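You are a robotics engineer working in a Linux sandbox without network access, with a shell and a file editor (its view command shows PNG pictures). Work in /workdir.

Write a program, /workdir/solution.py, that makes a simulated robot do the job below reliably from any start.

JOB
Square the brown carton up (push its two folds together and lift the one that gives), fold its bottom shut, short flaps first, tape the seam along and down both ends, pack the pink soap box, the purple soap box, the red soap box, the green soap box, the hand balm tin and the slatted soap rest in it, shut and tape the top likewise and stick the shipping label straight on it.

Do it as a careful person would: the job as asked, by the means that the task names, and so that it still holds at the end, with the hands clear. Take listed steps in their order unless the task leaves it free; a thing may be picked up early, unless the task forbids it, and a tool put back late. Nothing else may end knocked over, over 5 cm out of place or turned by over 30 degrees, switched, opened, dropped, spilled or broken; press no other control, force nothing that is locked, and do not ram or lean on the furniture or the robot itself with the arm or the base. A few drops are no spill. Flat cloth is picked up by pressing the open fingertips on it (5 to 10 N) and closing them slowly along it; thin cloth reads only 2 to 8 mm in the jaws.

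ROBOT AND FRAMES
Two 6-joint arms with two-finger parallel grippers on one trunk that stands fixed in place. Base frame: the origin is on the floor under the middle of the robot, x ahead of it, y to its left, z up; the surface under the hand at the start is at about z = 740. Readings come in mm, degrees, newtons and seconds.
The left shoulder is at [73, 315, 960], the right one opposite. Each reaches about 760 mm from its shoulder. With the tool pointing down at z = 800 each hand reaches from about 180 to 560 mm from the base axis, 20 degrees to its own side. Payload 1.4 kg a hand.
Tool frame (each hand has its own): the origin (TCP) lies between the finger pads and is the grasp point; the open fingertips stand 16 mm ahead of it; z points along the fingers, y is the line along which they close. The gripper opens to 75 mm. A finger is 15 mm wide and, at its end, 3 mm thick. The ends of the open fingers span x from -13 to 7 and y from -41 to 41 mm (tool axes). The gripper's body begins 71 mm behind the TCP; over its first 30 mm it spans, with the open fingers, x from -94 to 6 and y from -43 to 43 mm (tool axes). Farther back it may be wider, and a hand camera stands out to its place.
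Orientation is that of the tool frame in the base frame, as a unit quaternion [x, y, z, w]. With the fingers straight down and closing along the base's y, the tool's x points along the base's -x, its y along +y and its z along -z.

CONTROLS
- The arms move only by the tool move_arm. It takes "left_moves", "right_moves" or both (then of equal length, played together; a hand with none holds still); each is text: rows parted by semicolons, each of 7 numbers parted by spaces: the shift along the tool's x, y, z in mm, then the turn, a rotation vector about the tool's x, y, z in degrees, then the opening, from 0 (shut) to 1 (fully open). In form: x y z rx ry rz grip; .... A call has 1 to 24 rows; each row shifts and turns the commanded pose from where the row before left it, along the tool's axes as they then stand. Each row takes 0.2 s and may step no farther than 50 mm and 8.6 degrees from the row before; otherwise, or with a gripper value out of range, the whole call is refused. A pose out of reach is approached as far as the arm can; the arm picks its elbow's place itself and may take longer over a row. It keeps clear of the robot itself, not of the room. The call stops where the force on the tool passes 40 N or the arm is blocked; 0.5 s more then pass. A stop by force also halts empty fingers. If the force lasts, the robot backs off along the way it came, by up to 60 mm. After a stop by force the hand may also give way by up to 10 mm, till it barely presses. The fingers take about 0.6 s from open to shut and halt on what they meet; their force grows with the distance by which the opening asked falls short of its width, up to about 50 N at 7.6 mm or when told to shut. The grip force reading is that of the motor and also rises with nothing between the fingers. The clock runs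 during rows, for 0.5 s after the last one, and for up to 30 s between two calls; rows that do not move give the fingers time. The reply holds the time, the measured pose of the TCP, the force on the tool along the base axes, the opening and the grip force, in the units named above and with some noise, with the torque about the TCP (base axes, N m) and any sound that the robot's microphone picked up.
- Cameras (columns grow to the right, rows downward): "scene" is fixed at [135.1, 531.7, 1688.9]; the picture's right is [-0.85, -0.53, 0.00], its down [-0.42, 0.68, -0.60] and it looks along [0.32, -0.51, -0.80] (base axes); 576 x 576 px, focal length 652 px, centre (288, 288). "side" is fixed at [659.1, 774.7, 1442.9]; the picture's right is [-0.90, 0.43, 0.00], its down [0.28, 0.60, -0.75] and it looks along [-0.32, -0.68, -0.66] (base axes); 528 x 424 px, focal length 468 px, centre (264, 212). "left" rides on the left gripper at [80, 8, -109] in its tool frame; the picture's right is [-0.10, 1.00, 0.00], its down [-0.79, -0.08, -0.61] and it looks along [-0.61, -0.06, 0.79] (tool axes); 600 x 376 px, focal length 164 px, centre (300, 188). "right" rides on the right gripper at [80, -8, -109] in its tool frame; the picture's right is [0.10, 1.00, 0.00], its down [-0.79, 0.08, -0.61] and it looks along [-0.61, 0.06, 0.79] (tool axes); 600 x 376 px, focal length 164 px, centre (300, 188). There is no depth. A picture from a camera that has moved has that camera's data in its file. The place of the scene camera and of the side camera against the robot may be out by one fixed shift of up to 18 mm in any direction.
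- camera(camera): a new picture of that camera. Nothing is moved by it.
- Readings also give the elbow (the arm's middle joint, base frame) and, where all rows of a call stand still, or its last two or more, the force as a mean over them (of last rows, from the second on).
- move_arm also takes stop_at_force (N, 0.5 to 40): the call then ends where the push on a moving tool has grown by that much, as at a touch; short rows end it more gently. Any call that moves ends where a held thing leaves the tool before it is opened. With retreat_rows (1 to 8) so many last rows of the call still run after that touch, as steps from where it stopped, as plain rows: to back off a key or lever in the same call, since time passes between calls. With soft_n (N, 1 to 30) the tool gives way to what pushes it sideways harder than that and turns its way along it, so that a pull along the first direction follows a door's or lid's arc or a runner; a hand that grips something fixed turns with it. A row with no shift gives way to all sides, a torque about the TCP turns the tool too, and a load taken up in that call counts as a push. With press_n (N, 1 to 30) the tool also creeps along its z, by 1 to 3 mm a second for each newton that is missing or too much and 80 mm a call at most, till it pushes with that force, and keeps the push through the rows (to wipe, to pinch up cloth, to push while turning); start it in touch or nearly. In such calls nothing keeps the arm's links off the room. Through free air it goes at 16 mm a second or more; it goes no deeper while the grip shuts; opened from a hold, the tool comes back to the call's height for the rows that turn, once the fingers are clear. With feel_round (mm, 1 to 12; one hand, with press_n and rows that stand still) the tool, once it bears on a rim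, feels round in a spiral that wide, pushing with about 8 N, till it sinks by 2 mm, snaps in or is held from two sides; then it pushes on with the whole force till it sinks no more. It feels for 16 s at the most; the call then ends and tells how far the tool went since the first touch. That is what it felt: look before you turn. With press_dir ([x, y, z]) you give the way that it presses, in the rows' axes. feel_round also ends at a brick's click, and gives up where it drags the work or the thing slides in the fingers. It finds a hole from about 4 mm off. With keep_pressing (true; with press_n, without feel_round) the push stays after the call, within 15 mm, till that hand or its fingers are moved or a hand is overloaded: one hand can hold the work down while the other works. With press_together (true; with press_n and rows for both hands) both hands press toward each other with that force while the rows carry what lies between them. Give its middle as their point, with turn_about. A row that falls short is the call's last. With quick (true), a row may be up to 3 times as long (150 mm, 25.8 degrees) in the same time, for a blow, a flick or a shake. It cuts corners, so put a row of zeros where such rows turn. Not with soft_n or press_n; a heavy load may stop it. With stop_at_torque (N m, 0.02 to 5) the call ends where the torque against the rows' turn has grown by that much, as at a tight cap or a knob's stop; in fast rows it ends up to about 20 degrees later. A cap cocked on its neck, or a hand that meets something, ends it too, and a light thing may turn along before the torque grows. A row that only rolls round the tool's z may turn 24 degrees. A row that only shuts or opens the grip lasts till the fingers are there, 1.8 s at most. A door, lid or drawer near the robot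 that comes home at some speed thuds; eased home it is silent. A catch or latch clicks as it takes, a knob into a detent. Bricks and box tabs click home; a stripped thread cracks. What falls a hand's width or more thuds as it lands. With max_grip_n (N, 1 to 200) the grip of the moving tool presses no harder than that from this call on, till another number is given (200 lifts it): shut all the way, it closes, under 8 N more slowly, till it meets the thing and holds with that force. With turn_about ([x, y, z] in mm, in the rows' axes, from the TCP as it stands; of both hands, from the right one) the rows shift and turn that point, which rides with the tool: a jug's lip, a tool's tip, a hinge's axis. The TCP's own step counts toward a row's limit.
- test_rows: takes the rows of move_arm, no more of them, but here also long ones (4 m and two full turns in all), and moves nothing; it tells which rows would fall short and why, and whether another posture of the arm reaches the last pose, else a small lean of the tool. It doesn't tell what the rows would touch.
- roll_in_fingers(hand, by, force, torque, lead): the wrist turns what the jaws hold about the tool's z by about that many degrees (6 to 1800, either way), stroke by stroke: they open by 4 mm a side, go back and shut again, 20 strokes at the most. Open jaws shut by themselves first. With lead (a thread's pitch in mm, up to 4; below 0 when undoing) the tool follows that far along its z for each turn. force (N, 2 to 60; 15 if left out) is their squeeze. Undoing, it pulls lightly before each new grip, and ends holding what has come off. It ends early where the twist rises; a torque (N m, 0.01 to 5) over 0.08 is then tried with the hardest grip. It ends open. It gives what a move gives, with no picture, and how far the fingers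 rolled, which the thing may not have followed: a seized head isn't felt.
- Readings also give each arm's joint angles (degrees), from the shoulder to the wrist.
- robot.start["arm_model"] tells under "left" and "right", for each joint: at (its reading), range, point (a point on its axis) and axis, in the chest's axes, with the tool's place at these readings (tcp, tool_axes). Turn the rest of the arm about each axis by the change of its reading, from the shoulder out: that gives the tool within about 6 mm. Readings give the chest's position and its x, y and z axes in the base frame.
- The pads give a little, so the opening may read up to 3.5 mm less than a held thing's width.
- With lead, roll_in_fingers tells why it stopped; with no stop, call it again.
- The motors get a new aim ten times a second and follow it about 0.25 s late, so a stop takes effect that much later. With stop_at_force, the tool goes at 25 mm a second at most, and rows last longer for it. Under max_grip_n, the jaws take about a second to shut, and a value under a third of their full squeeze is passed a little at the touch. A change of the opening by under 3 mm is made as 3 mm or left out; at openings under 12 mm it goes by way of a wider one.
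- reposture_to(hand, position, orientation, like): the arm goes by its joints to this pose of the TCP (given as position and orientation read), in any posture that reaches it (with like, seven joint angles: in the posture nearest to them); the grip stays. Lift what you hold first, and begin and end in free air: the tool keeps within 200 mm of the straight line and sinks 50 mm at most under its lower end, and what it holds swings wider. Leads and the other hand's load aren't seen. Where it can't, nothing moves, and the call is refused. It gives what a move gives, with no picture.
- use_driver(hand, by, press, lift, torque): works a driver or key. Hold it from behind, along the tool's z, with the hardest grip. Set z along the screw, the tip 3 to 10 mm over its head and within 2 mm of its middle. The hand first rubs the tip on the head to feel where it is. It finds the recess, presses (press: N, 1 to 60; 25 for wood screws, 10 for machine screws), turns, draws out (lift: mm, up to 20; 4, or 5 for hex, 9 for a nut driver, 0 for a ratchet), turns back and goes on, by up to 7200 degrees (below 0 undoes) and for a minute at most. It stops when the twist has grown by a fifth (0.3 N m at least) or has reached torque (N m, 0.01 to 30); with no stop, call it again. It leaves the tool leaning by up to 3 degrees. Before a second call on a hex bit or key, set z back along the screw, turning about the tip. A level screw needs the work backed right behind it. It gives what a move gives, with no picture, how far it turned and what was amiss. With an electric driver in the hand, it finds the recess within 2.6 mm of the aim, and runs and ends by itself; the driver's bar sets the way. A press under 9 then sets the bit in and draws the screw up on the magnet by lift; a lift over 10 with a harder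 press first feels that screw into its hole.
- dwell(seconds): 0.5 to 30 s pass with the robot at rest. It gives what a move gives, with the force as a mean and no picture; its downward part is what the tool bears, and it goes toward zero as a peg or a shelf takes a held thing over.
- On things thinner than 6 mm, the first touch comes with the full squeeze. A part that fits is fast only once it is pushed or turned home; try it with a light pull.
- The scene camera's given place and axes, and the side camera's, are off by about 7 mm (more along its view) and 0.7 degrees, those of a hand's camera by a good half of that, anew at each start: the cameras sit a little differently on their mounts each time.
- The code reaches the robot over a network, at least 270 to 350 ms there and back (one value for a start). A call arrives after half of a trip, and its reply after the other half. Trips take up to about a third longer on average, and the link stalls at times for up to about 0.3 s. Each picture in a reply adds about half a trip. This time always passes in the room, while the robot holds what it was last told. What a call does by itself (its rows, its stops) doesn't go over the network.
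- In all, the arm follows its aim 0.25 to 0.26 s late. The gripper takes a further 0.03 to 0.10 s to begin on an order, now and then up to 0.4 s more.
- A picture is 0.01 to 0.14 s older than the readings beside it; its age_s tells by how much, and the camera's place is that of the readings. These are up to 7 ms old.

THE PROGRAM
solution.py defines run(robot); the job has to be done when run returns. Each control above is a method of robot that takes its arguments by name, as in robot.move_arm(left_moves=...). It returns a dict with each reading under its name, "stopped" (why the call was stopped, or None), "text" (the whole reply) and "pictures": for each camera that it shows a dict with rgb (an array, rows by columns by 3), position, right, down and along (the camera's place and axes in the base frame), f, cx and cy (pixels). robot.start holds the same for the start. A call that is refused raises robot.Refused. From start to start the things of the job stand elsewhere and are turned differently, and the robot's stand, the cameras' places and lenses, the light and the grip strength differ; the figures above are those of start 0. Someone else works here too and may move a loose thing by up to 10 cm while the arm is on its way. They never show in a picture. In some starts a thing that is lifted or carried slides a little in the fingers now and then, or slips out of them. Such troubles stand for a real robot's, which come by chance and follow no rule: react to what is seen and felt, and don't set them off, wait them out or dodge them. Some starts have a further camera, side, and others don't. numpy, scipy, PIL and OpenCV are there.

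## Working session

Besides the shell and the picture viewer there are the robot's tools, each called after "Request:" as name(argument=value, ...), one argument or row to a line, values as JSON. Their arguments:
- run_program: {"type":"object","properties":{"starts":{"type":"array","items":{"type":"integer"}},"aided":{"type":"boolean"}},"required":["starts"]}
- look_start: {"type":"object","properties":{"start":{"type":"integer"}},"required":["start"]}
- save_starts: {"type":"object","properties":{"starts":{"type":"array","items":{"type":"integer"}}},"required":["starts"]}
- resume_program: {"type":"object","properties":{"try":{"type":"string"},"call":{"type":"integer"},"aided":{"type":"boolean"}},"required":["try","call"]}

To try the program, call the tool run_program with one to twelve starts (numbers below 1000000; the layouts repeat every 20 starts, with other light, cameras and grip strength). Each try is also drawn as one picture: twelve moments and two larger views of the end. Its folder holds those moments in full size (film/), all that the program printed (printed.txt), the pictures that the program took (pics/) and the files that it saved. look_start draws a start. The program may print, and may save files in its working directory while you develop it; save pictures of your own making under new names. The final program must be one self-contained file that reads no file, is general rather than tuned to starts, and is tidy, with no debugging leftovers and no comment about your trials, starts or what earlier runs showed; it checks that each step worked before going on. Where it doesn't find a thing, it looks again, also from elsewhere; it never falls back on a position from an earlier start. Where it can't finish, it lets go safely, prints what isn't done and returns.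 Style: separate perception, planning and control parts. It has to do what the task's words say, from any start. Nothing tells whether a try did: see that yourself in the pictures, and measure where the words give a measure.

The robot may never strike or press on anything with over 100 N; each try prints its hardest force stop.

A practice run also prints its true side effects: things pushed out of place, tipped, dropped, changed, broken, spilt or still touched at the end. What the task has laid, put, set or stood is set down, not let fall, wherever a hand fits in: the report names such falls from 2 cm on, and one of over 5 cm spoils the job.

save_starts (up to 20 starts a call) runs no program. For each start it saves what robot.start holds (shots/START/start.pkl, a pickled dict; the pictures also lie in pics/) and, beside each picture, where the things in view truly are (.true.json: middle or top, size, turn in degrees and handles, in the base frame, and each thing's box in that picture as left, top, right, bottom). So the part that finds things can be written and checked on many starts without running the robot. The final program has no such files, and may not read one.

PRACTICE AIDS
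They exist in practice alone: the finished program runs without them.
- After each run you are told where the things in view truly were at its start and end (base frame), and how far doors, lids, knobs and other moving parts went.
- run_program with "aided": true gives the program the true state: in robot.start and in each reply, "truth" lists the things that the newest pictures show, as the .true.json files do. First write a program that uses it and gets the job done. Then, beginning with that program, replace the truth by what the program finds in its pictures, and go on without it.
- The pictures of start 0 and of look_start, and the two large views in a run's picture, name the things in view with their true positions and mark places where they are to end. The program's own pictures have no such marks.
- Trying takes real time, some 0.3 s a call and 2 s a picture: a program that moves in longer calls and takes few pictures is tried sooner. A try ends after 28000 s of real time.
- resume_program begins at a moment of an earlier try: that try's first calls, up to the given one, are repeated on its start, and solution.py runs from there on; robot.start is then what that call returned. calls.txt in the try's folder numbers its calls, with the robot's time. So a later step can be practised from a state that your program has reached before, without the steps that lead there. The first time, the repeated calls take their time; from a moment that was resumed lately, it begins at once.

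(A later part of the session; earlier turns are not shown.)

```bash
cd /workdir && cat src/h_arms.py src/i_cell.py src/m_run.py src/y_dev.py
```

```text
# --------------------------------------------------------------------------------------
# Control: the arms
# --------------------------------------------------------------------------------------
class Trouble(Exception):
    """A step didn't work."""


class Arms:
    """Moves the hands through true poses in the base frame and keeps their readings."""

    def __init__(self, robot):
        self.robot = robot
        self.reading = robot.start
        self.heard = []
        self.told = {hand: self.read_pose(hand) for hand in HANDS}
        self.opening = {hand: min(self.width(hand), FULL_OPENING) for hand in HANDS}
        self.model = {hand: Arm(hand, self.told[hand].inv() @ camera_pose(robot.start["pictures"][hand]))
                      for hand in HANDS}

    def read_pose(self, hand):
        turn = Rotation.from_quat(self.reading[hand + "_orientation"])
        return Pose(self.reading[hand + "_position"], turn.as_matrix())

    def pose(self, hand):
        return self.model[hand].true(self.read_pose(hand))

    def aim(self, hand):
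        return self.model[hand].true(self.told[hand])

    def tip(self, hand):
        return self.pose(hand)(0, 0, FINGERTIP)

    def force(self, hand):
        return vec(*self.reading[hand + "_ft_force"])

    def width(self, hand):
        return self.reading[hand + "_gripper_width"]

    def balls(self, hand):
        return arm_balls(hand, self.pose(hand), self.width(hand))

    def move(self, ways, openings=None, step=40.0, turn=8.0, **options):
        """Leads each hand through its pose or list of poses, in time with the other.
        False if it ended early at a touch that the options asked for."""
        ways = {hand: [self.model[hand].to_read(pose) for pose in ([way] if isinstance(way, Pose) else way)]
                for hand, way in ways.items()}
        self.opening.update(openings or {})
        rows = {hand: [] for hand in ways}
        last = dict(self.told)
        for goals in zip(*ways.values()):
            legs = [(hand, last[hand], goal) for hand, goal in zip(ways, goals)]
            count = max(max(np.linalg.norm(b.p - a.p) / step, np.linalg.norm(rotvec(a.R.T @ b.R)) / turn)
                        for _, a, b in legs)
            count = max(1, math.ceil(count - 1e-6))
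            for hand, a, b in legs:
                rows[hand] += [a.toward(b, (i + 1) / count) for i in range(count)]
                last[hand] = b
        for first in range(0, len(next(iter(rows.values()))), 24):
            moves = {hand + "_moves": self._rows(hand, rows[hand][first:first + 24]) for hand in ways}
            self._take(self.robot.move_arm(**moves, **options))
            if self.reading["stopped"]:
                if "stop_at_force" in options:
                    self.resync(*ways)
                    return False
                self.resync(*HANDS)
                raise Trouble(f"a move ended early ({self.reading['stopped']})")
            for hand in ways:
                if f"{hand} hand out of reach" in self.reading["text"]:
                    meant = self.told[hand]
                    self.resync(hand)
                    if apart(meant, self.told[hand]) > 35:
                        raise Trouble(f"the {hand} hand can't reach that far")
        return True

    def go(self, hand, way, opening=None, **options):
        return self.move({hand: way}, None if opening is None else {hand: opening}, **options)

    def approach(self, hand, near, goal, **options):
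        """Goes to goal by way of near, making up for as much as the soft arm misses near by."""
        self.go(hand, near, **options)
        self.go(hand, goal.shifted(near.p - self.pose(hand).p), **options)

    def grip(self, hand, opening, **options):
        self.opening[hand] = opening
        self._take(self.robot.move_arm(**{hand + "_moves": self._rows(hand, [self.told[hand]])}, **options))
        return self.width(hand)

    def dwell(self, seconds):
        self._take(self.robot.dwell(seconds=seconds))

    def resync(self, *hands):
        """Takes where the hands are for what they were told: true after a stop and in free air."""
        for hand in hands:
            self.told[hand] = self.read_pose(hand)

    def take_for_aim(self, hand, pose):
        self.told[hand] = self.model[hand].to_read(pose)

    def picture(self, hand):
        return self.robot.camera(camera=hand)["pictures"][hand]

    def _take(self, reading):
        self.reading = reading
        for line in reading["text"].splitlines():
            if line.startswith("heard:"):
                self.heard += [sound.strip() for sound in line[6:].split(",")]

    def _rows(self, hand, poses):
        rows = []
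        for pose in poses:
            leg = self.told[hand].inv() @ pose
            numbers = (*leg.p, *rotvec(leg.R), self.opening[hand] / FULL_OPENING)
            rows.append(" ".join(f"{number:.4f}" for number in numbers))
            self.told[hand] = pose
        return ";".join(rows)


# --------------------------------------------------------------------------------------
# Control: moving and looking
# --------------------------------------------------------------------------------------
SURE, FAIRLY_SURE = 0.55, 0.4


class Cell:
    """The robot at its bench, with what it knows of the things there."""

    def __init__(self, robot):
        self.arms, self.room = Arms(robot), Room()
        self.plan = Planner(self.arms.model, self.room)
        self.grey = dict.fromkeys(HANDS)
        self.carton = self.shear = self.gun_home = None
        self.carton_may_be = []  # other attitudes that the present step may leave the carton in
        self.sought = None  # the loose thing that a hand last went for
        self.holds = dict.fromkeys(HANDS)  # for each hand: the thing's name, and the tool's pose in its frame

    def load(self, hand):
        """Balls in the tool frame that cover what a hand holds."""
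        if not self.holds[hand]:
            return ()
        name, hold = self.holds[hand]
        return placed(hold.inv(), GUN_BALLS if name == "gun" else goods_balls(name))

    def balls(self, hand):
        return np.vstack([self.arms.balls(hand), placed(self.arms.pose(hand), self.load(hand))])

    def travel(self, hand, goal, opening=None, held=()):
        """Takes a hand to goal through free air."""
        arms, held = self.arms, held or self.load(hand)
        name, hold = self.holds[hand] or (None, None)

        def aim(pose):
            return with_gun(pose @ hold.inv(), hold) if name == "gun" else pose

        way, short = route(arms.model[hand], arms.pose(hand), goal, max(arms.width(hand), opening or 0),
                           self.room.obstacles(), self.balls(other(hand)), held)
        if short: log(f"   route {hand} short {short:.0f}")  #DEV
        if short > 20:
            raise Trouble(f"no free way for the {hand} hand")
        pace = {"step": 32, "turn": 6.5} if len(held) else {"step": 48, "turn": 8.5}
        arms.go(hand, [aim(pose) for pose in way], opening, **pace)
        if apart(arms.pose(hand), goal, 100) > 14:
            log(f"   astray {hand} {apart(arms.pose(hand), goal, 100):.0f}")  #DEV
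            arms.take_for_aim(hand, aim(arms.pose(hand)))
            arms.go(hand, aim(goal))

    def park(self, *hands):
        for hand in hands:
            if apart(self.arms.pose(hand), parked(hand)) > 20:
                self.travel(hand, parked(hand))

    def view(self, hand):
        arms = self.arms
        view = View(arms.picture(hand), arms.model[hand], arms.width(hand), self.balls(other(hand)), self.grey[hand])
        self.grey[hand] = view.grey
        keep_view(view)  #DEV
        return view

    def look(self, target, hands=HANDS, distance=340.0, elevation=50.0):
        for hand in hands:
            self.travel(hand, self.plan.look_pose(hand, target, distance, elevation, self.balls(other(hand))), 0)
        return [self.view(hand) for hand in hands]

    def look_for(self, what, target, finder, hands=HANDS, distance=340.0, elevation=50.0):
        """Looks till finder(views, span, least) is sure: first near the target, then farther round and from elsewhere."""
        for span, farther, higher, least in ((NEARBY, 0, 0, SURE), (135, 60, 20, SURE), (225, 90, -10, FAIRLY_SURE)):
            views = self.look(target, hands, distance + farther, elevation + higher)
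            if finder(views, span) or finder(views, span + 90, least):
                return views
        raise Trouble(f"the {what} can't be found")

    def confirm(self, name, finder, hands):
        """Looks from where the hands are whether a thing still stands where it was seen."""
        before, views = self.room.poses[name], [self.view(hand) for hand in hands]
        if not (finder(views, NEARBY) or finder(views, 135, FAIRLY_SURE)) or apart(self.room.poses[name], before) > 18:
            raise Trouble(f"the {name} has been moved")

    def touch(self, hand, beyond):
        """Moves toward beyond till the hand touches something. Gives its pose there."""
        self.arms.go(hand, beyond, stop_at_force=4)
        return self.arms.pose(hand)

    def pinch(self, hand, what, least, most, force=200):
        width = self.arms.grip(hand, 0, max_grip_n=force)
        if not least <= width <= most:
            raise Trouble(f"the {what} isn't in the fingers")
        return width

    def finder(self, name):
        """The finder for a thing of fixed shape."""
        def note(views, span, least=SURE):
            guess = self.room.poses[name]
            if name in GOODS:
                pose, sure = find_item(views, self.room, name, guess, span)
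            else:
                pose, _, sure = find(views, SHAPES[name], guess, span, range(-span // 3, span // 3 + 1, 5),
                                     self.room.without("table", name))
            log(f"   {name} {fp(pose)} sure {sure:.2f}", true_error(name, pose))  #DEV
            if sure >= least:
                self.room.put(name, pose)
            return sure >= least

        return note

    def look_for_thing(self, name):
        hand = "left" if name in GOODS else "right"
        self.park(other(hand))
        self.look_for(name, self.room.poses[name].p, self.finder(name), [hand], 230, 65)

    def hold(self, hand, name, hold):
        self.holds[hand] = name, hold
        self.room.remove(name)

    def release(self, hand, opening, place):
        """Opens the fingers on what they hold, which then lies at place."""
        name, _ = self.holds[hand]
        self.arms.grip(hand, opening)
        self.holds[hand] = None
        self.room.put(name, place)

    def note_lying(self, views, span, least=SURE, shears=None):
        place, shear, sure = find_lying(views, self.room.poses["carton"], shears or (self.shear,), span,
                                        self.room.without("table", "carton"))
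        log(f"   lying {fp(place)} shear {shear:.0f} sure {sure:.2f}"); truth(self, None)  #DEV
        if sure >= least:
            self.set_lying(place, shear)
        return sure >= least

    def set_lying(self, place, shear):
        self.shear = shear
        self.room.put("carton", place, lying_carton(place, shear))

    def note_standing(self, views, span, least=SURE):
        carton, sure = find_standing(views, self.carton, span, self.room.without("table", "carton"))
        log(f"   standing {fp(carton.place)} flaps {np.round(carton.flaps)} sh {carton.shear:.1f} sure {sure:.2f}"); truth(self, None)  #DEV
        if sure >= least:
            self.set_standing(carton)
        return sure >= least

    def set_standing(self, carton):
        self.carton = carton
        self.room.put("carton", carton.place, carton.solids())

    def look_at_carton(self):
        self.look_for("carton", self.carton.place(0, 0, self.carton.middle + 30), self.note_standing)
        return self.carton


# --------------------------------------------------------------------------------------
# Control: getting over troubles, and the job as a whole
# --------------------------------------------------------------------------------------
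STEPS = [survey, square_up, stand_up, overbend_short_flaps, fold_over_short_flaps, turn_to_tape, fold_long_flaps,
         fetch_gun, tape_seam, turn_on_end, turn_top_up, move_to_fold, find_goods, *map(packing, GOODS),
         hold_and_fold_over, turn_to_tape, fold_long_flaps, tape_seam, return_gun, turn_to_label, stick_label]
TRIES = 4
FLAP_STATES = (OPEN, (0, 0, 50, 50), (0, 0, 92, 92), (0, 31, 88, 88), (18, 31, 88, 88), (52, 52, 88, 88), SHUT)


def back_off(cell, hand):
    """Opens an empty hand, or one on the carton, and draws it back."""
    arms = cell.arms
    if apart(arms.pose(hand), parked(hand)) > 20 and cell.room.obstacles().gap(arms.balls(hand)) < 45:
        arms.grip(hand, max(arms.width(hand), 25))
        with contextlib.suppress(Trouble):
            arms.go(hand, (arms.pose(hand) @ Pose(-65 * Z)).shifted(25 * Z), step=20)


def free_hands(cell):
    """Takes the hands away from the work, and sets what they hold down where it last lay."""
    arms = cell.arms
    for hand in HANDS:
        if cell.holds[hand] and arms.width(hand) < 15:
            name, hold = cell.holds[hand]
            fell = arms.pose(hand) @ hold.inv()
            cell.release(hand, 30, upright((*fell.p[:2], cell.room.poses[name].p[2]), fell.yaw))
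        if not cell.holds[hand]:
            back_off(cell, hand)
    if cell.holds["left"]:
        arms.go("left", arms.pose("left").shifted(40 * Z), step=20)
        put_aside(cell, cell.room.poses[cell.holds["left"][0]])
    cell.park("left")
    if cell.holds["right"]:
        lay_gun(cell, cell.room.poses["gun"])
    cell.park("right")


def find_carton_anew(cell):
    """Finds the carton in whatever state a failed step has left it."""
    def note(views, span, least=SURE):
        others, found = cell.room.without("table", "carton"), []
        guesses = [cell.carton.at(flaps=flaps) for flaps in (cell.carton.flaps, *FLAP_STATES)] if cell.carton else []
        for guess in guesses + cell.carton_may_be:
            carton, sure = find_standing(views, guess, span, others)
            found.append((sure, functools.partial(cell.set_standing, carton)))
        if not cell.carton:
            place, shear, sure = find_lying(views, cell.room.poses["carton"], (FLAT_SHEAR, 20, 40, 65, 88), span, others)
            found.append((sure, functools.partial(cell.set_lying, place, shear)))
        sure, keep = max(found, key=lambda result: result[0])
        log("   anew", np.array([f[0] for f in found]) * 10, fp(keep.args[0] if len(keep.args) > 1 else keep.args[0].place), np.round(getattr(keep.args[0], "flaps", keep.args[-1]))); truth(cell, None)  #DEV
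        if sure >= least:
            keep()
        return sure >= least

    cell.look_for("carton", cell.room.poses["carton"](0, 0, 80), note, distance=380)


def do(cell, step):
    """Does a step. Where it goes wrong, frees the hands, finds the things anew and tries again."""
    cell.carton_may_be, cell.sought = [], None
    for attempt in range(TRIES):
        try:
            if attempt:
                free_hands(cell)
                if cell.sought:
                    cell.look_for_thing(cell.sought)
                if step is not survey:
                    find_carton_anew(cell)
            step(cell)
            return True
        except (Trouble, cell.arms.robot.Refused) as trouble:
            print(f"{title(step)}: {trouble}")
            log_trouble(cell, trouble)  #DEV
    return False


def title(step):
    return step.__name__.replace("_", " ")


def run(robot):
    cell = Cell(robot)
    for number, step in enumerate(STEPS):
        if not do(cell, step):
            with contextlib.suppress(Trouble, robot.Refused):
                free_hands(cell)
            print("Not done:", ", ".join(map(title, STEPS[number:])))
            return
    print("The carton is packed, taped and labelled.")


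# ---------------- development hooks ----------------
import pickle, time, traceback, glob, os
np.set_printoptions(precision=1,suppress=True,linewidth=250)
class D: f=None; n=0; seen={}; all={}; nv=0; step=''; aided=False; cell=None
def log(*a):
    if D.f is None: D.f=open('log.txt','w')
    print(*a,file=D.f,flush=True)
def fp(P): return f"({P.p[0]:.0f},{P.p[1]:.0f},{P.yaw:.1f})"
def freeze(o):
    if isinstance(o,dict): return {k:freeze(v) for k,v in o.items()}
    if type(o) in (list,tuple): return type(o)(freeze(v) for v in o)
    if type(o).__name__ in ('Pose','Solid','Room','Carton','CartonOnEnd','Arm','View'): return {'__c':type(o).__name__,**freeze(o.__dict__)}
    return o
def thaw(o):
    if isinstance(o,dict):
        d={k:thaw(v) for k,v in o.items() if k!='__c'}
        if '__c' not in o: return d
        x=object.__new__(globals()[o['__c']]); x.__dict__.update(d); return x
    if type(o) in (list,tuple): return type(o)(thaw(v) for v in o)
    return o
def state(c): return freeze(dict(cell={k:v for k,v in c.__dict__.items() if k not in('arms','plan')},told=c.arms.told,opening=c.arms.opening,model=c.arms.model,n=D.n,all=D.all))
def keep_view(v):
    pickle.dump(dict(view=freeze({k:x for k,x in v.__dict__.items()}),truth=D.seen,step=D.step,state=state(D.cell)),open(f'v{D.n:04d}_{v.hand[0]}.pkl','wb'))
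class Spy:
    def __init__(s,r): s.r=r; s.start=r.start; s.Refused=r.Refused
    def __getattr__(s,k):
        def call(**kw):
            r=getattr(s.r,k)(**kw); D.n+=1
            if k=='camera':
                D.seen={t['name']:t for t in r.get('truth',[])}; D.all.update(D.seen)
            else:
                a=D.cell.arms
                with open('rec.pkl','ab') as f: pickle.dump(dict(n=D.n,step=D.step,aim={h:(a.told[h].p,a.told[h].R) for h in HANDS},**{q:v for q,v in r.items() if q not in('pictures','truth')}),f)
                extra=[l for l in r['text'].split('\n') if not l.startswith(('time_s','left_','right_','chest','stops so far','left joints','right joints'))]
                extra=[e for e in extra if not e.startswith('heard: rip') or 'snap' in e]
                if extra and 'stop_at_force' not in kw: log(f'   TEXT[{D.n}]',[e[:160] for e in extra])
            return r
        return call
def true_carton(T):
    A=[];B=[]
    for w,(y,z) in {'front':(0,-81.7),'back':(0,81.7),'left':(111.7,0),'right':(-111.7,0)}.items():
        t=T.get('brown carton' if w=='front' else f'brown carton {w} wall')
        if t: A.append((0,y,z)); B.append(t['centre'])
        for e,k in (('bottom',-1),('top',1)):
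            t=T.get(f'brown carton {w} {e} flap')
            if t: A.append((k*(46.5 if y else 50.5),y,z)); B.append(t['pivot'])
    A=np.array(A,float);B=np.array(B,float)
    if len(A)<3: return None
    R=Rotation.align_vectors(B-B.mean(0),A-A.mean(0))[0].as_matrix(); return Pose(B.mean(0)-R@A.mean(0),R)
def truth(cell,tag,cam='scene'):
    """log the true carton; with a tag a scene picture is taken first"""
    if not D.aided: return
    if tag is not None:
        r=cell.arms.robot.camera(camera=cam)
        if tag: cv2.imwrite(f's{D.n:04d}_{tag}.jpg',r['pictures'][cam]['rgb'][...,::-1])
    T=D.seen; C=true_carton(T); lw=T.get('brown carton left wall',{}).get('now'); txt=''
    if C is not None and lw is not None and lw<75 or C is None:
        t=T.get('brown carton'); txt=f"front {t['centre']} {wrap(t['yaw']+90,180)}" if t else ''
    else:
        yaw=wrap(heading(C.R[:,1])-90,180) if abs(C.R[2,1])<.7 else heading(C.R[:,2])
        txt=f"({C.p[0]:.0f},{C.p[1]:.0f},{yaw:.1f}) z{C.p[2]-TABLE:.0f} up{C.R[2]*57}"
        if cell.carton is not None and abs(C.R[2,0])>.9:
            W=upright(C.p,cell.carton.place.yaw+wrap(yaw-cell.carton.place.yaw,180)).inv(); fl=['?']*4
            for k,t in T.items():
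                if 'flap' in k and 'carton' in k:
                    p=W.apply(t['pivot'])
                    if p[2]>0: fl[int(p[0]>0) if abs(p[0])>abs(p[1]) else 2+int(p[1]>0)]=f"{t['now']:.0f}"
            txt+=' flaps '+' '.join(fl)
        else: txt+=' '+' '.join(f"{''.join(w[0] for w in k[13:].split()).upper()}={t['now']:.0f}" for k,t in T.items() if 'flap' in k and 'carton' in k and abs(t['now'])>2 and abs(t['now']-90)>2)
    log(f"      [{D.n}] TRUE {tag or ''} {txt} shear {lw}")
def true_pose(n,T=None):
    T=T or D.seen; t=T.get({'gun':'red tape gun','feeder':'shipping label'}.get(n,n))
    if not t: return None
    if n=='gun': return upright(t['handles'][0],t['yaw'])
    return upright(t['centre'],t['yaw']+(0 if 'rest' in n else 90))
def true_error(n,P):
    T=true_pose(n)
    return '' if T is None else f"err {np.r_[P.p[:2]-T.p[:2],wrap(P.yaw-T.yaw,180)]} z{T.p[2]-TABLE:.0f}"
def log_gun(cell,tag,pic=''):
    a=cell.arms; G=a.pose('right')@cell.holds['right'][1].inv(); W=cell.carton.place.shifted(Z*cell.carton.top).inv(); txt=''
    if D.aided:
        r=a.robot.camera(camera='scene'); t=D.seen.get('red tape gun')
        if pic: cv2.imwrite(f's{D.n:04d}_{pic}.jpg',r['pictures']['scene']['rgb'][...,::-1])
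        if t:
            h=vec(*t['handles'][0]); R=Rotation.align_vectors([unit(t['centre']-h),G.R[:,2]],[unit(vec(94.3,17.2,0)),Z],weights=[100,1])[0].as_matrix()
            txt=f"true {W.apply(Pose(h,R).apply(ROLLER))} handle in hand {G.inv().apply(h)}"
    log(f"   [{D.n}] {tag} roller {W.apply(G.apply(ROLLER))} {txt} F {W.R@a.force('right')} w{a.width('right')}")
def log_label(cell,tag,L):
    a=cell.arms; txt=''
    if D.aided:
        cell.view('right'); r=a.robot.camera(camera='scene'); t=D.all.get('shipping label'); cv2.imwrite(f's{D.n:04d}_{tag}.jpg',r['pictures']['scene']['rgb'][...,::-1])
        if t: txt=f"label {L.inv().apply(t['centre'])} yaw {wrap(t['yaw']+90-L.yaw,180):.1f} tilt {t['tilt']} z {t['foot_top_z']}"
    log(f"   [{D.n}] {tag} tip {L.inv().apply(a.tip('right'))} w{a.width('right')} {txt}")
def log_things(cell):
    o=[]
    for n,k,f in (('gun','red tape gun',lambda t:(t['handles'][0],t['yaw'])),('feeder','shipping label',lambda t:(t['centre'],t['yaw']+90)),('carton','brown carton',lambda t:(t['centre'],t['yaw']+90))):
        if k in D.all: p,y=f(D.all[k]); P=cell.room.poses[n]; o.append(f"{n} {fp(P)} err {np.r_[P.p[:2]-p[:2],wrap(P.yaw-y,180)]}")
    log('  ',*o)
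def log_trouble(cell,e):
    log(f'!! [{D.n}]',str(e)[:170],[f"{f.name}:{f.lineno}" for f in traceback.extract_tb(e.__traceback__)[1:-1]]); truth(cell,'trouble')
def run(robot):
    D.aided='truth' in robot.start; first=0; ck=None
    if robot.start['time_s']>1:
        ck=pickle.load(open(FROM,'rb'))
        Arms.__init__=lambda s,r:s.__dict__.update(robot=r,reading=r.start,heard=[],**{k:thaw(ck[k]) for k in('told','opening','model')})
    cell=D.cell=Cell(Spy(robot))
    if ck:
        cell.__dict__.update(thaw(ck['cell'])); cell.carton_may_be=[]; cell.plan.room=cell.room; first=ck['next']; D.n=ck['n']; D.all=ck['all']
    t0=time.time()
    try:
        for i,step in enumerate(STEPS[:globals().get('UPTO',99)]):
            if i<first: continue
            D.step=step.__name__; log(f"== {i} {D.step} [{D.n}] t={cell.arms.reading['time_s']} real {time.time()-t0:.0f}")
            if not do(cell,step): log('!! GAVE UP'); return
            cell.arms.dwell(.5); r=cell.arms.reading
            pickle.dump(dict(state(cell),next=i+1,at=r['left_position']),open(f"ck_{i:02d}_{r['time_s']:.1f}.pkl",'wb'))
        log(f"== END [{D.n}] t={cell.arms.reading['time_s']} real {time.time()-t0:.0f}")
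    except Exception as e:
        log(f'!! [{D.n}]',repr(e),[f"{f.name}:{f.lineno}" for f in traceback.extract_tb(e.__traceback__)[1:]]); truth(cell,'fail')
```

```bash
cd /workdir && cat src/j_steps.py
```

```text
# --------------------------------------------------------------------------------------
# Control: the steps of the job
# --------------------------------------------------------------------------------------
def survey(cell):
    """Looks over the bench from many postures, to find the things and how the arms truly stand."""
    cell.room.solids["unknown"] = [Solid(Pose((450, 0, TABLE + 55)), (700, 1400, 90)),
                                   Solid(Pose((700, 0, 900), rot(Y, SHEET_LEAN)), (100, 900, 500))]
    cell.park("left")
    views = []
    for hand in reversed(HANDS):
        for pose in survey_poses(hand):
            cell.travel(hand, pose, 0)
            views.append(cell.view(hand))
        cell.park(hand)
    cell.room.remove("unknown")
    sure = map_bench(views, cell.arms.model, cell.room)
    log("   sure", np.array(sure) * 10); log_things(cell)  #DEV
    if min(sure) < 0.3:
        raise Trouble("not all things on the bench can be made out")
    cell.shear, cell.gun_home = FLAT_SHEAR, cell.room.poses["gun"]


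def look_at_lying(cell, shears):
    middle = cell.room.poses["carton"](0, -80 * cos(cell.shear), 80 * sin(cell.shear))
    cell.look_for("carton", middle, functools.partial(cell.note_lying, shears=shears))
    return cell.room.poses["carton"]


def slide_flat(cell):
    """Draws the flat carton under two fingertips to where there is room to open it."""
    arms = cell.arms
    for _ in range(3):
        flat = cell.room.poses["carton"]
        goal = cell.plan.opening_place(flat)
        log("   slide to", fp(goal))  #DEV
        if apart(goal, flat) < 1:
            return
        for hand in HANDS:
            cell.travel(hand, on_flat(flat, hand, 90), 0)
        cell.confirm("carton", cell.note_lying, HANDS)
        arms.move({hand: on_flat(flat, hand, 26) for hand in HANDS}, step=25)
        level = {hand: cell.touch(hand, on_flat(flat, hand, -3)).apply(PUSH_TIP)[2] - TABLE for hand in HANDS}
        drag = 3.5 * unit(goal.p - flat.p + 1e-3 * X)
        arms.move({hand: [on_flat(flat, hand, level[hand], -7 * Z), on_flat(goal, hand, level[hand], drag - 7 * Z),
                          on_flat(goal, hand, level[hand], -7 * Z), on_flat(goal, hand, 90)] for hand in HANDS}, step=10)
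        cell.set_lying(goal, FLAT_SHEAR)
        if not cell.note_lying([cell.view(hand) for hand in HANDS], 90):
            look_at_lying(cell, (FLAT_SHEAR,))


def reach_folds(cell):
    """Brings a fingertip down beside each fold. Gives the push, and the heights at which the tips meet the table."""
    arms, push = cell.arms, cell.plan.fold_push(cell.room.poses["carton"])[0]
    log("   push at", fp(push.place), push.tilt)  #DEV
    fold_y, fold_z = right_fold(cell.shear, 0)
    cell.travel("left", push.left(FOLD_LEFT + 15, 110, lean=8), push.OPENING["left"])
    cell.travel("right", push.right(fold_y - 15, fold_z + 100), push.OPENING["right"])
    cell.confirm("carton", cell.note_lying, HANDS)
    push, levels = cell.plan.fold_push(cell.room.poses["carton"])[0], {}
    beside = {"left": lambda z: push.left(FOLD_LEFT + 9, z, lean=8), "right": lambda z: push.right(fold_y - 6, z)}
    for hand in HANDS if cell.shear < 12 else ["left"]:
        arms.go(hand, [beside[hand](40), beside[hand](14)], step=25)
        levels[hand] = push.tip(hand, cell.touch(hand, beside[hand](-12)))[2]
        log("   level", hand, push.tip(hand, arms.pose(hand)))  #DEV
        if levels[hand] > 3:
            raise Trouble("a fingertip doesn't get down to the table")
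    arms.go("right", beside["right"](levels.get("right", fold_z - 20) + 6), step=25)
    return push, levels


def open_folds(cell, push, levels):
    """Pushes the folds together at the height of their creases and lifts the right one, till the carton is half open."""
    arms, low = cell.arms, levels["left"] + 1.5

    def squeeze(force, y, z):
        arms.move({"left": push.left(FOLD_LEFT - 2, low, force), "right": push.right(y, z, force)}, step=8)
        log(f"   push {force} y {y:.0f} z {z:.0f}", *(push.tip(h, arms.pose(h)) for h in HANDS))  #DEV
        return push.tip("left", arms.pose("left"))[1] - push.tip("right", arms.pose("right"))[1]

    for height in (7, 8.5, 5.5):
        level = levels["right"] + height
        squeeze(0, FOLD_RIGHT - 8, level)
        for force, lift in ((0, 0), (8, 0), (SQUEEZE, 0), (SQUEEZE, 15), (SQUEEZE, 30)):
            if squeeze(force, FOLD_RIGHT - 5, level + lift) < FOLD_LEFT - FOLD_RIGHT - 24 - 0.6 * force:
                raise Trouble("a fingertip slid over a fold")
        for shear, force in ((20, 25), (30, 18), (45, 11)):
            span = squeeze(force, *right_fold(shear, shear / 5 - 4))
        truth(cell, "45")  #DEV
        if span < 340:
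            return
        for force, lift in ((8, 60), (8, 20), (4, 0)):
            squeeze(force, FOLD_RIGHT - 5, level + lift)
    raise Trouble("the carton doesn't give")


def raise_walls(cell, push, low):
    """Pushes the half open carton on till it leans the other way, and toward the middle of the bench."""
    arms, aside = cell.arms, sidestep(push.place)

    def squeeze(shear, force, rise, lean, shift=0.0):
        y, z = right_fold(max(shear, cell.shear), 6)
        arms.move({"left": push.left(FOLD_LEFT - shift, low + rise, force, lean), "right": push.right(y - shift, z, force)},
                  step=10)
        log(f"   raise {shear} {push.shear(*map(arms.pose, HANDS)):.0f}", *(push.tip(h, arms.pose(h)) for h in HANDS))  #DEV
        return push.shear(*map(arms.pose, HANDS))

    squeeze(60, 7, 0, 22)
    squeeze(65, 6, 12, 22)
    squeeze(82, 5, 13, 30, aside)
    push.place, push.tilt = push.place @ Pose(-aside * Y), 10
    cell.set_lying(cell.room.poses["carton"] @ Pose(-aside * Y), 90)
    if not any(squeeze(99, force, 13, 37) > 99 for force in (3, 5, 7, 9)):
        raise Trouble("the carton doesn't come square")
    truth(cell, "up")  #DEV


def square_up(cell):
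    """Opens the flat carton, and bends it well past square so that it springs back to square."""
    arms = cell.arms
    if cell.shear >= 80:
        return
    if cell.shear < 12:
        slide_flat(cell)
    push, levels = reach_folds(cell)
    if cell.shear < 12:
        open_folds(cell, push, levels)
    raise_walls(cell, push, levels["left"] + 1.5)
    arms.go("right", push.right(*right_fold(106, 10), 2, down=9), step=5)
    arms.go("left", [push.left(FOLD_LEFT + 35, 40, lean=40), push.left(FOLD_LEFT + 135, 140)], step=25)
    truth(cell, "held")  #DEV
    arms.go("right", [push.right(*right_fold(shear, 10), down=down) for shear, down in ((115, 7), (126, 4))], step=10)
    arms.go("right", [push.right(*right_fold(shear, 10)) for shear in (135, 143)], stop_at_force=12)
    arms.dwell(8)
    truth(cell, "over")  #DEV
    arms.go("right", [push.right(*right_fold(shear, 2)) for shear in (130, 120, 110, 100, 90)]
            + [push.right(*right_fold(85, -50))], step=15)
    look_at_lying(cell, (87,))
    if cell.shear < 80:
        raise Trouble("the carton sprang back")


def push_away(cell, by):
    """Pushes the lying tube away from the robot."""
    tube = cell.room.poses["carton"]
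    cell.park("right")
    cell.travel("left", behind_flap(tube, 12, 45), 0)
    cell.arms.go("left", [behind_flap(tube, 12), behind_flap(tube, -by), behind_flap(tube, 12 - by),
                          behind_flap(tube, 12 - by, 45)], step=10)
    cell.set_lying(tube @ Pose(by * X), cell.shear)
    look_at_lying(cell, (cell.shear,))


def stand_up(cell):
    """Stands the squared carton on its top flaps, bottom up."""
    if cell.carton:
        return
    arms, carton = cell.arms, Carton(Pose(), on_flaps=True)
    carton = carton.at(cell.plan.folding_place(carton))
    cell.carton_may_be = [carton]
    if cell.room.poses["carton"].p[0] < 350:
        push_away(cell, 380 - cell.room.poses["carton"].p[0])
    hand, way, ease = cell.plan.tumble(cell.room.poses["carton"], carton.place)
    log("   tumble", hand, "to", fp(carton.place), f"{ease:.2f}")  #DEV
    cell.park(other(hand))
    cell.travel(hand, way[0], 60)
    cell.confirm("carton", cell.note_lying, [hand])
    arms.go(hand, way[1], step=15)
    cell.pinch(hand, "flap", 1.5, 6)
    truth(cell, "pinched")  #DEV
    arms.go(hand, way[2:-2], step=20, turn=6)
    truth(cell, "hanging")  #DEV
    arms.go(hand, way[-2], step=8)
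    arms.grip(hand, 30)
    arms.go(hand, way[-1], step=25)
    cell.set_standing(carton)
    cell.look_at_carton()


def push_flaps(cell, which, pose, opening, stages):
    """Folds two flaps at once, by stages counted from where each one rests. Each hand aims ahead by as much as it lags."""
    arms, carton = cell.arms, cell.carton
    lead = {hand: np.zeros(3) for hand in HANDS}

    def angle(hand, stage):
        return stage + carton.flaps[which[hand]] * max(0, 1 - stage / 90)

    for hand in HANDS:
        cell.travel(hand, pose(carton, hand, angle(hand, 0), 40).shifted(15 * Z), opening)
    cell.confirm("carton", cell.note_standing, HANDS)
    arms.move({hand: pose(carton, hand, angle(hand, 0), 16) for hand in HANDS})
    for last, stage in zip((0, *stages), stages):
        axes = {hand: carton.flap(which[hand], angle(hand, stage)).R for hand in HANDS}
        arms.move({hand: [pose(carton, hand, angle(hand, part)).shifted(axes[hand] @ lead[hand])
                          for part in ((last + stage) / 2, stage)] for hand in HANDS}, step=15)
        for hand in HANDS:
            lag = pose(carton, hand, angle(hand, stage)).apply(PUSH_TIP) - arms.pose(hand).apply(PUSH_TIP)
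            lead[hand] += axes[hand].T @ lag * (1 if stage < 45 else 0.7)
            lead[hand] *= min(1, 35 / np.linalg.norm(lead[hand]))
    log(f"   flaps {stage}", *lead.values()); truth(cell, "")  #DEV


def push_short_flaps(cell, *last_stages):
    push_flaps(cell, SHORT_OF, on_short_flap, 20, (15, 27, 40, 55, 72, *last_stages))


def twist_far_flap(cell, meanwhile=lambda: None):
    """Folds the far long flap over the short ones, far enough to keep them down."""
    arms, carton = cell.arms, cell.carton
    arms.go("right", far_flap_pinch(carton, carton.flaps[FAR]), 45, step=25)
    cell.pinch("right", "flap", 1.5, 6)
    arms.go("right", [far_flap_pinch(carton, angle) for angle in (15, 30, 45)], turn=5)
    truth(cell, "t45")  #DEV
    meanwhile()
    arms.go("right", far_flap_pinch(carton, 60), turn=5)
    arms.dwell(5)
    truth(cell, "t60")  #DEV
    let_go_of_flap(cell, "right", far_flap_pinch(carton, 34))
    cell.set_standing(carton.at(flaps=(0, 31, *np.maximum(carton.flaps[2:], 85))))
    flaps = cell.look_at_carton().flaps
    if flaps[FAR] < 20 or min(flaps[2:]) < 70:
        raise Trouble("the long flap doesn't keep the short ones down")


def overbend_short_flaps(cell):
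    """Bends the empty carton's short flaps right in, so that they stay level by themselves."""
    make_room(cell, folding_moves, move_to_fold)
    arms, carton = cell.arms, cell.carton
    push_short_flaps(cell, 91, 115, 140, OVERBEND)
    arms.dwell(4)
    arms.move({hand: [on_short_flap(carton, hand, angle, 3) for angle in (140, 115, 90, 65, 40)] for hand in HANDS}, step=25)
    cell.set_standing(carton.at(flaps=(0, 0, 92, 92)))
    if min(cell.look_at_carton().flaps[2:]) < 83:
        raise Trouble("the short flaps sprang back")


def fold_over_short_flaps(cell):
    if cell.carton.flaps[FAR] < 24:
        cell.park("left")
        cell.travel("right", far_flap_pinch(cell.carton, cell.carton.flaps[FAR]) @ Pose(-60 * Z), 45)
        cell.confirm("carton", cell.note_standing, ["right"])
        twist_far_flap(cell)


def hold_and_fold_over(cell):
    """Folds the full carton's short flaps in, and holds both with one hand till a long flap lies over them."""
    make_room(cell, folding_moves, move_to_fold)
    arms, carton = cell.arms, cell.carton
    push_short_flaps(cell, 91)
    arms.move({"right": arms.aim("right").shifted(carton.place.R @ (25 * X)),
               "left": across_short_flaps(carton, 47, 3, 28, (4, 0), x=-5)}, {"left": 0}, step=15)
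    arms.go("left", [across_short_flaps(carton, y, height, lean) for y, height, lean in ((22, 7, 28), (-47, 9, 30), (-47, 1, 32))],
            step=15)
    arms.go("left", across_short_flaps(carton, -47, -1, 38, (4, 4)), turn=4)
    truth(cell, "bar")  #DEV
    pressing = arms.pose("right")
    arms.go("right", [pressing.shifted(carton.place.R @ away) for away in ((0, -25, 30), (0, -70, 100))], step=25)
    arms.go("right", far_flap_pinch(carton, 0) @ Pose(-60 * Z), 45, step=25)
    away = [across_short_flaps(carton, *pose) for pose in ((-42, 18, 36), (0, 32, 34), (35, 100, 30, (0, 0), -30))]
    twist_far_flap(cell, lambda: arms.go("left", away, step=25))


def carry(cell, goal):
    """Takes the standing carton by its near flap to goal, and keeps hold of the flap."""
    arms, carton = cell.arms, cell.carton
    hold = near_flap_pinch(carton, carton.flaps[NEAR])
    cell.park("right")
    cell.travel("left", hold @ Pose(-60 * Z), 45)
    cell.confirm("carton", cell.note_standing, ["left"])
    cell.carton_may_be = [carton.at(carton.place.toward(goal, part)) for part in (0.5, 1)]
    arms.go("left", hold, step=25)
    cell.pinch("left", "flap", 1.5, 6)
    arms.go("left", [near_flap_pinch(carton.at(carton.place.toward(goal, part).shifted(2 * Z)), 0)
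                     for part in np.linspace(0, 1.03, 9)[1:]], step=20, turn=5)
    cell.set_standing(carton.at(goal))
    arms.go("left", near_flap_pinch(cell.carton, 0))
    truth(cell, "carried")  #DEV


def make_room(cell, moves, move_carton):
    """Has the carton moved if the moves to come can't be made where it stands."""
    if cell.plan.ease(moves(cell.carton), cell.room.obstacles("table", "carton", *GOODS)) < 0:
        log("   make room")  #DEV
        move_carton(cell)


def let_go_of_flap(cell, hand, pinch):
    cell.arms.go(hand, pinch)
    cell.arms.grip(hand, 24)
    cell.arms.go(hand, pinch @ Pose(-70 * Z))


def turn_to_tape(cell):
    """Takes the carton to where it is taped, and bends its near flap over the crease's stiff start."""
    goal = cell.plan.taping_place(cell.carton)
    log("   taping place", fp(goal))  #DEV
    carry(cell, goal)
    cell.arms.go("left", [near_flap_pinch(cell.carton, angle) for angle in (12, 24, 35)], turn=5)
    cell.arms.dwell(3)
    truth(cell, "t35")  #DEV
    let_go_of_flap(cell, "left", near_flap_pinch(cell.carton, 20))
    cell.set_standing(cell.carton.at(flaps=(18, 26, 84, 84)))
    cell.look_at_carton()


def fold_long_flaps(cell):
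    """Presses both long flaps down, so that they spring back no more than halfway."""
    arms, carton = cell.arms, cell.carton
    push_flaps(cell, LONG_OF, on_long_flap, 50, (12, 25, 40, 57, 76, 94))
    arms.dwell(8)
    arms.move({hand: [arms.pose(hand).shifted(up * Z) for up in (10, 85)] for hand in HANDS}, step=20)
    cell.set_standing(carton.at(flaps=(51, 51, 87, 87)))
    if min(cell.look_at_carton().flaps[:2]) < 42:
        raise Trouble("the long flaps sprang back")
```

```bash
cd /workdir && cat src/k_steps.py
```

```text
def take_gun(cell, hold):
    arms, cell.sought = cell.arms, "gun"
    near = (cell.room.poses["gun"] @ hold).shifted(50 * Z)
    cell.travel("right", near.shifted(60 * Z), 65)
    cell.confirm("gun", cell.finder("gun"), ["right"])
    gun = cell.room.poses["gun"]
    lower_fingers(arms, "right", gun @ hold, 45)
    cell.pinch("right", "gun's handle", HANDLE_WIDTH - 4.5, HANDLE_WIDTH + 2)
    hold = Pose(gun.inv().apply(arms.pose("right").p) * (1, 0, 1), hold.R)
    cell.hold("right", "gun", hold)
    arms.go("right", [with_gun(gun.shifted(up * Z), hold) for up in (0, 30, 110)], step=22)


def lower_fingers(arms, hand, grasp, height, look=lambda: None):
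    """Lowers open fingers round a thing, making up for what the soft arm misses just above it.
    look may give a better grasp from there."""
    arms.go(hand, grasp.shifted(height * Z), step=20)
    miss = grasp.p + height * Z - arms.pose(hand).p
    grasp = (look() or grasp).shifted(miss)
    arms.go(hand, [grasp.shifted(height * Z), grasp], stop_at_force=10)
    if arms.pose(hand).p[2] > grasp.p[2] - miss[2] + 7:
        raise Trouble("the fingers came down on something")


def bring_gun(cell, gun):
    cell.travel("right", gun @ cell.holds["right"][1])


def lay_gun(cell, gun):
    arms, (_, hold) = cell.arms, cell.holds["right"]
    bring_gun(cell, gun.shifted(110 * Z))
    arms.go("right", with_gun(gun.shifted(15 * Z), hold), step=25)
    arms.go("right", [with_gun(gun, hold), gun @ hold], step=7)
    cell.release("right", 65, gun)
    arms.go("right", (gun @ hold).shifted(110 * Z))
    cell.confirm("gun", cell.finder("gun"), ["right"])


def fetch_gun(cell):
    """Lays the gun crosswise on its board, where the hand can take it head down."""
    place, ease = cell.plan.regrasp_place()
    log("   regrasp at", fp(place), f"{ease:.2f}")  #DEV
    take_gun(cell, CARRY_HOLD)
    lay_gun(cell, place)


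def return_gun(cell):
    take_gun(cell, CARRY_HOLD)
    lay_gun(cell, cell.gun_home)


TAIL = 43.0  # how far the tape goes down each end


class Roller:
    """Leads the gun's roller over the carton, and steers it back whenever it has left the seam."""

    def __init__(self, cell):
        self.cell, self.aside = cell, 0.0

    def run(self, *way, step=8.0):
        """way holds (y, height over the top, tilt, push along the seam, push upward).
        Gives by how much the roller ends too high."""
        arms, carton, (_, hold) = self.cell.arms, self.cell.carton, self.cell.holds["right"]
        arms.go("right", [with_gun(gun_on(carton, y, height, tilt, self.aside), hold, carton.place.R @ (0, ahead, up))
                          for y, height, tilt, ahead, up in way], step=step, turn=4)
        astray, _, height = (carton.place.inv() @ arms.pose("right") @ hold.inv()).apply(ROLLER)
        self.aside = float(np.clip(self.aside - 0.7 * astray, -12, 12))
        log_gun(self.cell, way[-1])  #DEV
        return height - carton.top - way[-1][1]


def hold_flaps_shut(cell):
    carton = cell.carton
    cell.travel("left", astride_seam(carton, 90), 72)
    cell.arms.go("left", [astride_seam(carton, *press) for press in ((50, 0), (25, 10), (0, 18))], step=10)
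    cell.arms.go("left", astride_seam(carton, 0, 24), 35)
    log("   holds at", carton.place.inv().apply(cell.arms.pose("left")(7, 0, FINGERTIP)) - carton.top * Z); truth(cell, "shut")  #DEV


def start_tape(arms, roller):
    """Presses the tape's end on the wall and rolls upward, till the tape is heard coming off the roll."""
    for push in (6.5, 8.5, 10.5):
        roller.run((-150, -TAIL, 0, 0, 0))
        roller.run((-129, -TAIL, 0, 0, 0), (-129, -TAIL, 0, push, 0))
        arms.heard.clear()
        roller.run((-129, -23, 0, push - 0.5, 2), (-129, -15, 0, 5, 2), step=6)
        if "rip" in arms.heard:
            return
        roller.run((-150, -15, 0, 0, 0))
    raise Trouble("the tape doesn't stick")


def cut_tape(arms, roller, height):
    """Tips the gun back till its blade meets the wall."""
    arms.heard.clear()
    for tilt, push in ((34, 4), (28, 5), (22, 6)):
        roller.run((115, height, tilt, -push, 0))
        if "snap" in arms.heard:
            return
    log("   no snap")  #DEV


def tape_seam(cell):
    """Runs the tape up one end, along the seam and down the other end, while the left hand holds the flaps."""
    arms, carton, roller = cell.arms, cell.carton, Roller(cell)
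    take_gun(cell, TAPING_HOLD)
    _, hold = cell.holds["right"]
    bring_gun(cell, gun_on(carton, -150, -20, 8, x=-190))
    hold_flaps_shut(cell)
    arms.go("right", [with_gun(gun_on(carton, -158, -45, 5, x), hold) for x in (-130, 0)], step=25)
    start_tape(arms, roller)
    roller.run((-129, -3, 0, 2.5, 2), (-128, 8, 0, 1.2, 2), (-122, 18, 0, 1, 2), (-114, 16, 0, 1, 0), (-107, 14, 0, 1.5, -5))
    roller.run((-34, 14, 3, 1.5, -8), step=10)
    arms.go("left", [astride_seam(carton, 0), astride_seam(carton, 30)], step=15)
    arms.go("left", beside_seam(carton, 30), 0)
    arms.go("left", [beside_seam(carton, 0), beside_seam(carton, 0, 22)], step=10)
    truth(cell, "beside")  #DEV
    misread = roller.run((78, 14, 42, 1.5, -8), step=12) + 2
    high = roller.run((102, 14, 42, 1.5, -5), (116, 10, 42, 1, -3), (119, -10, 44, 0, -2), (115, -20, 45, -4, -2))
    end = -TAIL + misread - high
    roller.run((115, end, 46, -5, -2), step=7)
    cut_tape(arms, roller, end - 4)
    arms.go("right", with_gun(gun_on(carton, 150, -45, 25), hold), step=25)
    arms.go("left", [beside_seam(carton, 0), beside_seam(carton, 45)], step=25)
    cell.set_standing(carton.at(flaps=SHUT))
    cell.park("left")
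    lay_gun(cell, cell.room.poses["gun"])
    if min(cell.look_at_carton().flaps[:2]) < 72:
        raise Trouble("the tape doesn't hold the flaps")


def roll_over(cell, offset, heights, becomes):
    """Clamps the carton between the hands, this far along from its middle, and rolls it a quarter turn."""
    arms, start = cell.arms, cell.carton.place @ Pose(offset[0] * Y)
    goal = cell.plan.turning_place(start, heights)
    cell.carton_may_be = [becomes(goal @ Pose(-offset[1] * Y))]
    log("   turning place", fp(goal))  #DEV
    for hand in HANDS:
        cell.travel(hand, clamping(hand, start, heights[0] + 60, 0, 50), 65 * (hand == "right"))
    cell.confirm("carton", cell.note_standing, HANDS)
    arms.move({hand: clamping(hand, start, heights[0], 0, 22) for hand in HANDS})
    arms.move({hand: [clamping(hand, start, heights[0], 0, force=force) for force in (0, 9)] for hand in HANDS}, step=10)
    span = [start.inv().apply(arms.tip(hand)) for hand in HANDS]
    log("   clamped", *span); truth(cell, "clamped")  #DEV
    ways = {hand: quarter_turn(hand, start, goal, heights, 9) for hand in HANDS}
    arms.move({hand: way[:2] for hand, way in ways.items()}, step=7)
    arms.move({hand: way[2:-1] for hand, way in ways.items()}, step=18, turn=7)
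    log("   turned", *[goal.inv().apply(arms.tip(hand)) for hand in HANDS]); truth(cell, "turned")  #DEV
    arms.move({hand: way[-1] for hand, way in ways.items()}, step=7)
    arms.move({hand: [clamping(hand, goal, heights[1], 90, gap) for gap in (3, 25)] for hand in HANDS}, step=10)
    arms.move({hand: clamping(hand, goal, heights[1] + 60, 90, 50) for hand in HANDS})
    cell.set_standing(cell.carton_may_be[0])
    cell.look_at_carton()


def turn_on_end(cell):
    if cell.carton.on_flaps:
        roll_over(cell, (0, 8), (ON_FLAPS - 8, HALF_LENGTH + CARD / 2), CartonOnEnd)


def turn_top_up(cell):
    if isinstance(cell.carton, CartonOnEnd):
        roll_over(cell, (16, 0), (HALF_LENGTH + CARD / 2, ON_BOTTOM + 16), lambda place: Carton(place, on_flaps=False))


def move_to_fold(cell):
    goal = cell.plan.folding_place(cell.carton)
    log("   folding place", fp(goal))  #DEV
    carry(cell, goal)
    let_go_of_flap(cell, "left", near_flap_pinch(cell.carton, 0))
    cell.look_at_carton()


def find_goods(cell):
    board = cell.room.poses["goods board"]
    cell.park("right")
    views = [cell.look(board(x, 0, BOARD), ["left"], 250, 75)[0] for x in (-70, 70)]
    cell.room.remove("goods")
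    for name in GOODS:
        cell.room.poses[name] = board.shifted(BOARD * Z)
        if not cell.finder(name)(views, 160):
            cell.look_for_thing(name)


def pick_up(cell, name, hold):
    arms, width, cell.sought = cell.arms, GOODS[name][1], name

    def look():
        cell.confirm(name, cell.finder(name), ["left"])
        return cell.room.poses[name] @ hold

    cell.travel("left", (cell.room.poses[name] @ hold).shifted(70 * Z), ITEM_OPENING)
    lower_fingers(arms, "left", cell.room.poses[name] @ hold, 34, look)
    cell.pinch("left", name, width - 5, width + 4, force=10)
    cell.hold("left", name, hold)
    arms.go("left", (cell.room.poses[name] @ hold).shifted(60 * Z), step=20)


def put_down(cell, way, place):
    """Brings what the left hand holds down along way to place, and goes back up empty."""
    arms, (name, _) = cell.arms, cell.holds["left"]
    cell.travel("left", way[0])
    arms.go("left", way[1:-1], step=25)
    arms.go("left", way[-1], step=6)
    if arms.width("left") < GOODS[name][1] - 6:
        raise Trouble(f"the {name} slipped away")
    cell.release("left", GOODS[name][1] + 12, place)
    arms.go("left", way[-2::-1], step=30)


def put_aside(cell, place):
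    _, hold = cell.holds["left"]
    put_down(cell, [(place @ hold).shifted(up * Z) for up in (70, 12, 0)], place)


def pack(cell, name):
    """Sets one of the goods on the lower of two stacks in the carton."""
    carton, room = cell.carton, cell.room
    if name in room.solids and carton.holds(room.poses[name].p):
        return
    hold, ease = cell.plan.pick(name)
    log("   pick", name, f"{ease:.2f}")  #DEV
    if ease < 0.2:
        hold, _ = cell.plan.pick(name, leans=(-10, 0, 10, 20))
        pick_up(cell, name, hold)
        put_aside(cell, cell.plan.relay_place(name, hold))
        hold, _ = cell.plan.pick(name)
    floor, end = min((room.floor_under(carton.place(-3, end * STACK_AT, 0), name) - TABLE, end) for end in (-1, 1))
    pick_up(cell, name, hold)
    put_down(cell, [in_carton(carton, name, end, floor, above) for above in (*np.linspace(212 - floor, 12, 6), 1)],
             carton.place @ upright((-3, end * STACK_AT, floor), 90))
    cell.finder(name)([cell.view("left")], 30)


def packing(name):
    def step(cell):
        pack(cell, name)

    step.__name__ = "pack the " + name
    return step


def turn_to_label(cell):
    """Pushes the shut carton round, till the right hand can bring the label in along its seam."""
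    arms, carton = cell.arms, cell.carton
    (yaw, *_), ease = cell.plan.labelling(carton)
    log("   label plan", yaw, _, f"{ease:.2f}")  #DEV
    for hand in HANDS:
        cell.travel(hand, beside_wall(carton, hand, 14, carton.top + 30), 0)
    arms.move({hand: beside_wall(carton, hand, 14, carton.top - 25) for hand in HANDS}, step=20)
    turned = [carton.at(upright(carton.place.p, part)) for part in np.linspace(carton.place.yaw, yaw, 7)]
    arms.move({hand: [beside_wall(each, hand, -4, carton.top - 25) for each in turned] for hand in HANDS}, step=12)
    arms.move({hand: [beside_wall(turned[-1], hand, 14, carton.top + up) for up in (-25, 40)] for hand in HANDS}, step=20)
    cell.set_standing(turned[-1])
    cell.look_at_carton()


def stick_label(cell):
    arms, carton = cell.arms, cell.carton
    (_, side, tilt, skew), _ = cell.plan.labelling(carton)
    spot = label_spot(carton, side)
    cell.park("left")
    cell.look_for_thing("feeder")
    label = cell.room.poses["feeder"]
    cell.travel("right", label_pinch(label, tilt, skew, -30), 30)
    arms.approach("right", label_pinch(label, tilt, skew, -10), label_pinch(label, tilt, skew), step=10)
    cell.pinch("right", "label", -1, 2.5)
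    log_label(cell, "pinched", label)  #DEV
    arms.go("right", [label_pinch(label.shifted(up * Z), tilt, skew, depth) for up, depth in ((10, 3), (30, -27))], step=7)
    arms.go("right", label_pinch(label.shifted(90 * Z), tilt, skew, -47), step=20)
    log_label(cell, "peeled", label)  #DEV
    cell.travel("right", label_pinch(spot.shifted(80 * Z), tilt, skew), held=[(0, 0, 40, 40), (0, 0, 80, 40)])
    log_label(cell, "over", spot)  #DEV
    arms.go("right", [label_pinch(spot.shifted(up * Z), tilt, skew) for up in (40, 7)], step=10)
    log_label(cell, "down", spot)  #DEV
    cell.travel("left", on_label(spot, 35, 0, 50), 0)
    arms.go("left", [on_label(spot, 35, 0, 0), on_label(spot, 35, 0, 0, 8)], step=10)
    arms.grip("right", 14)
    holding_pose = arms.aim("right")
    arms.go("right", [holding_pose.shifted(spot.R @ away) for away in ((-15, 0, 3), (-40, 0, 10))], step=6)
    arms.go("right", holding_pose.shifted(spot.R @ (-90, 0, 50)), step=20)
    log_label(cell, "free", spot)  #DEV
    arms.go("left", [on_label(spot, 35, 0, 0), on_label(spot, 35, 0, 20)], step=15)
    for x in (0, -40):
        arms.go("left", [on_label(spot, x, 0, *press) for press in ((20, 0), (0, 0), (0, 8), (0, 0), (20, 0))], step=15)
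    arms.go("left", on_label(spot, -40, 0, 70))
    log_label(cell, "end", spot)  #DEV
    cell.park(*HANDS)
```

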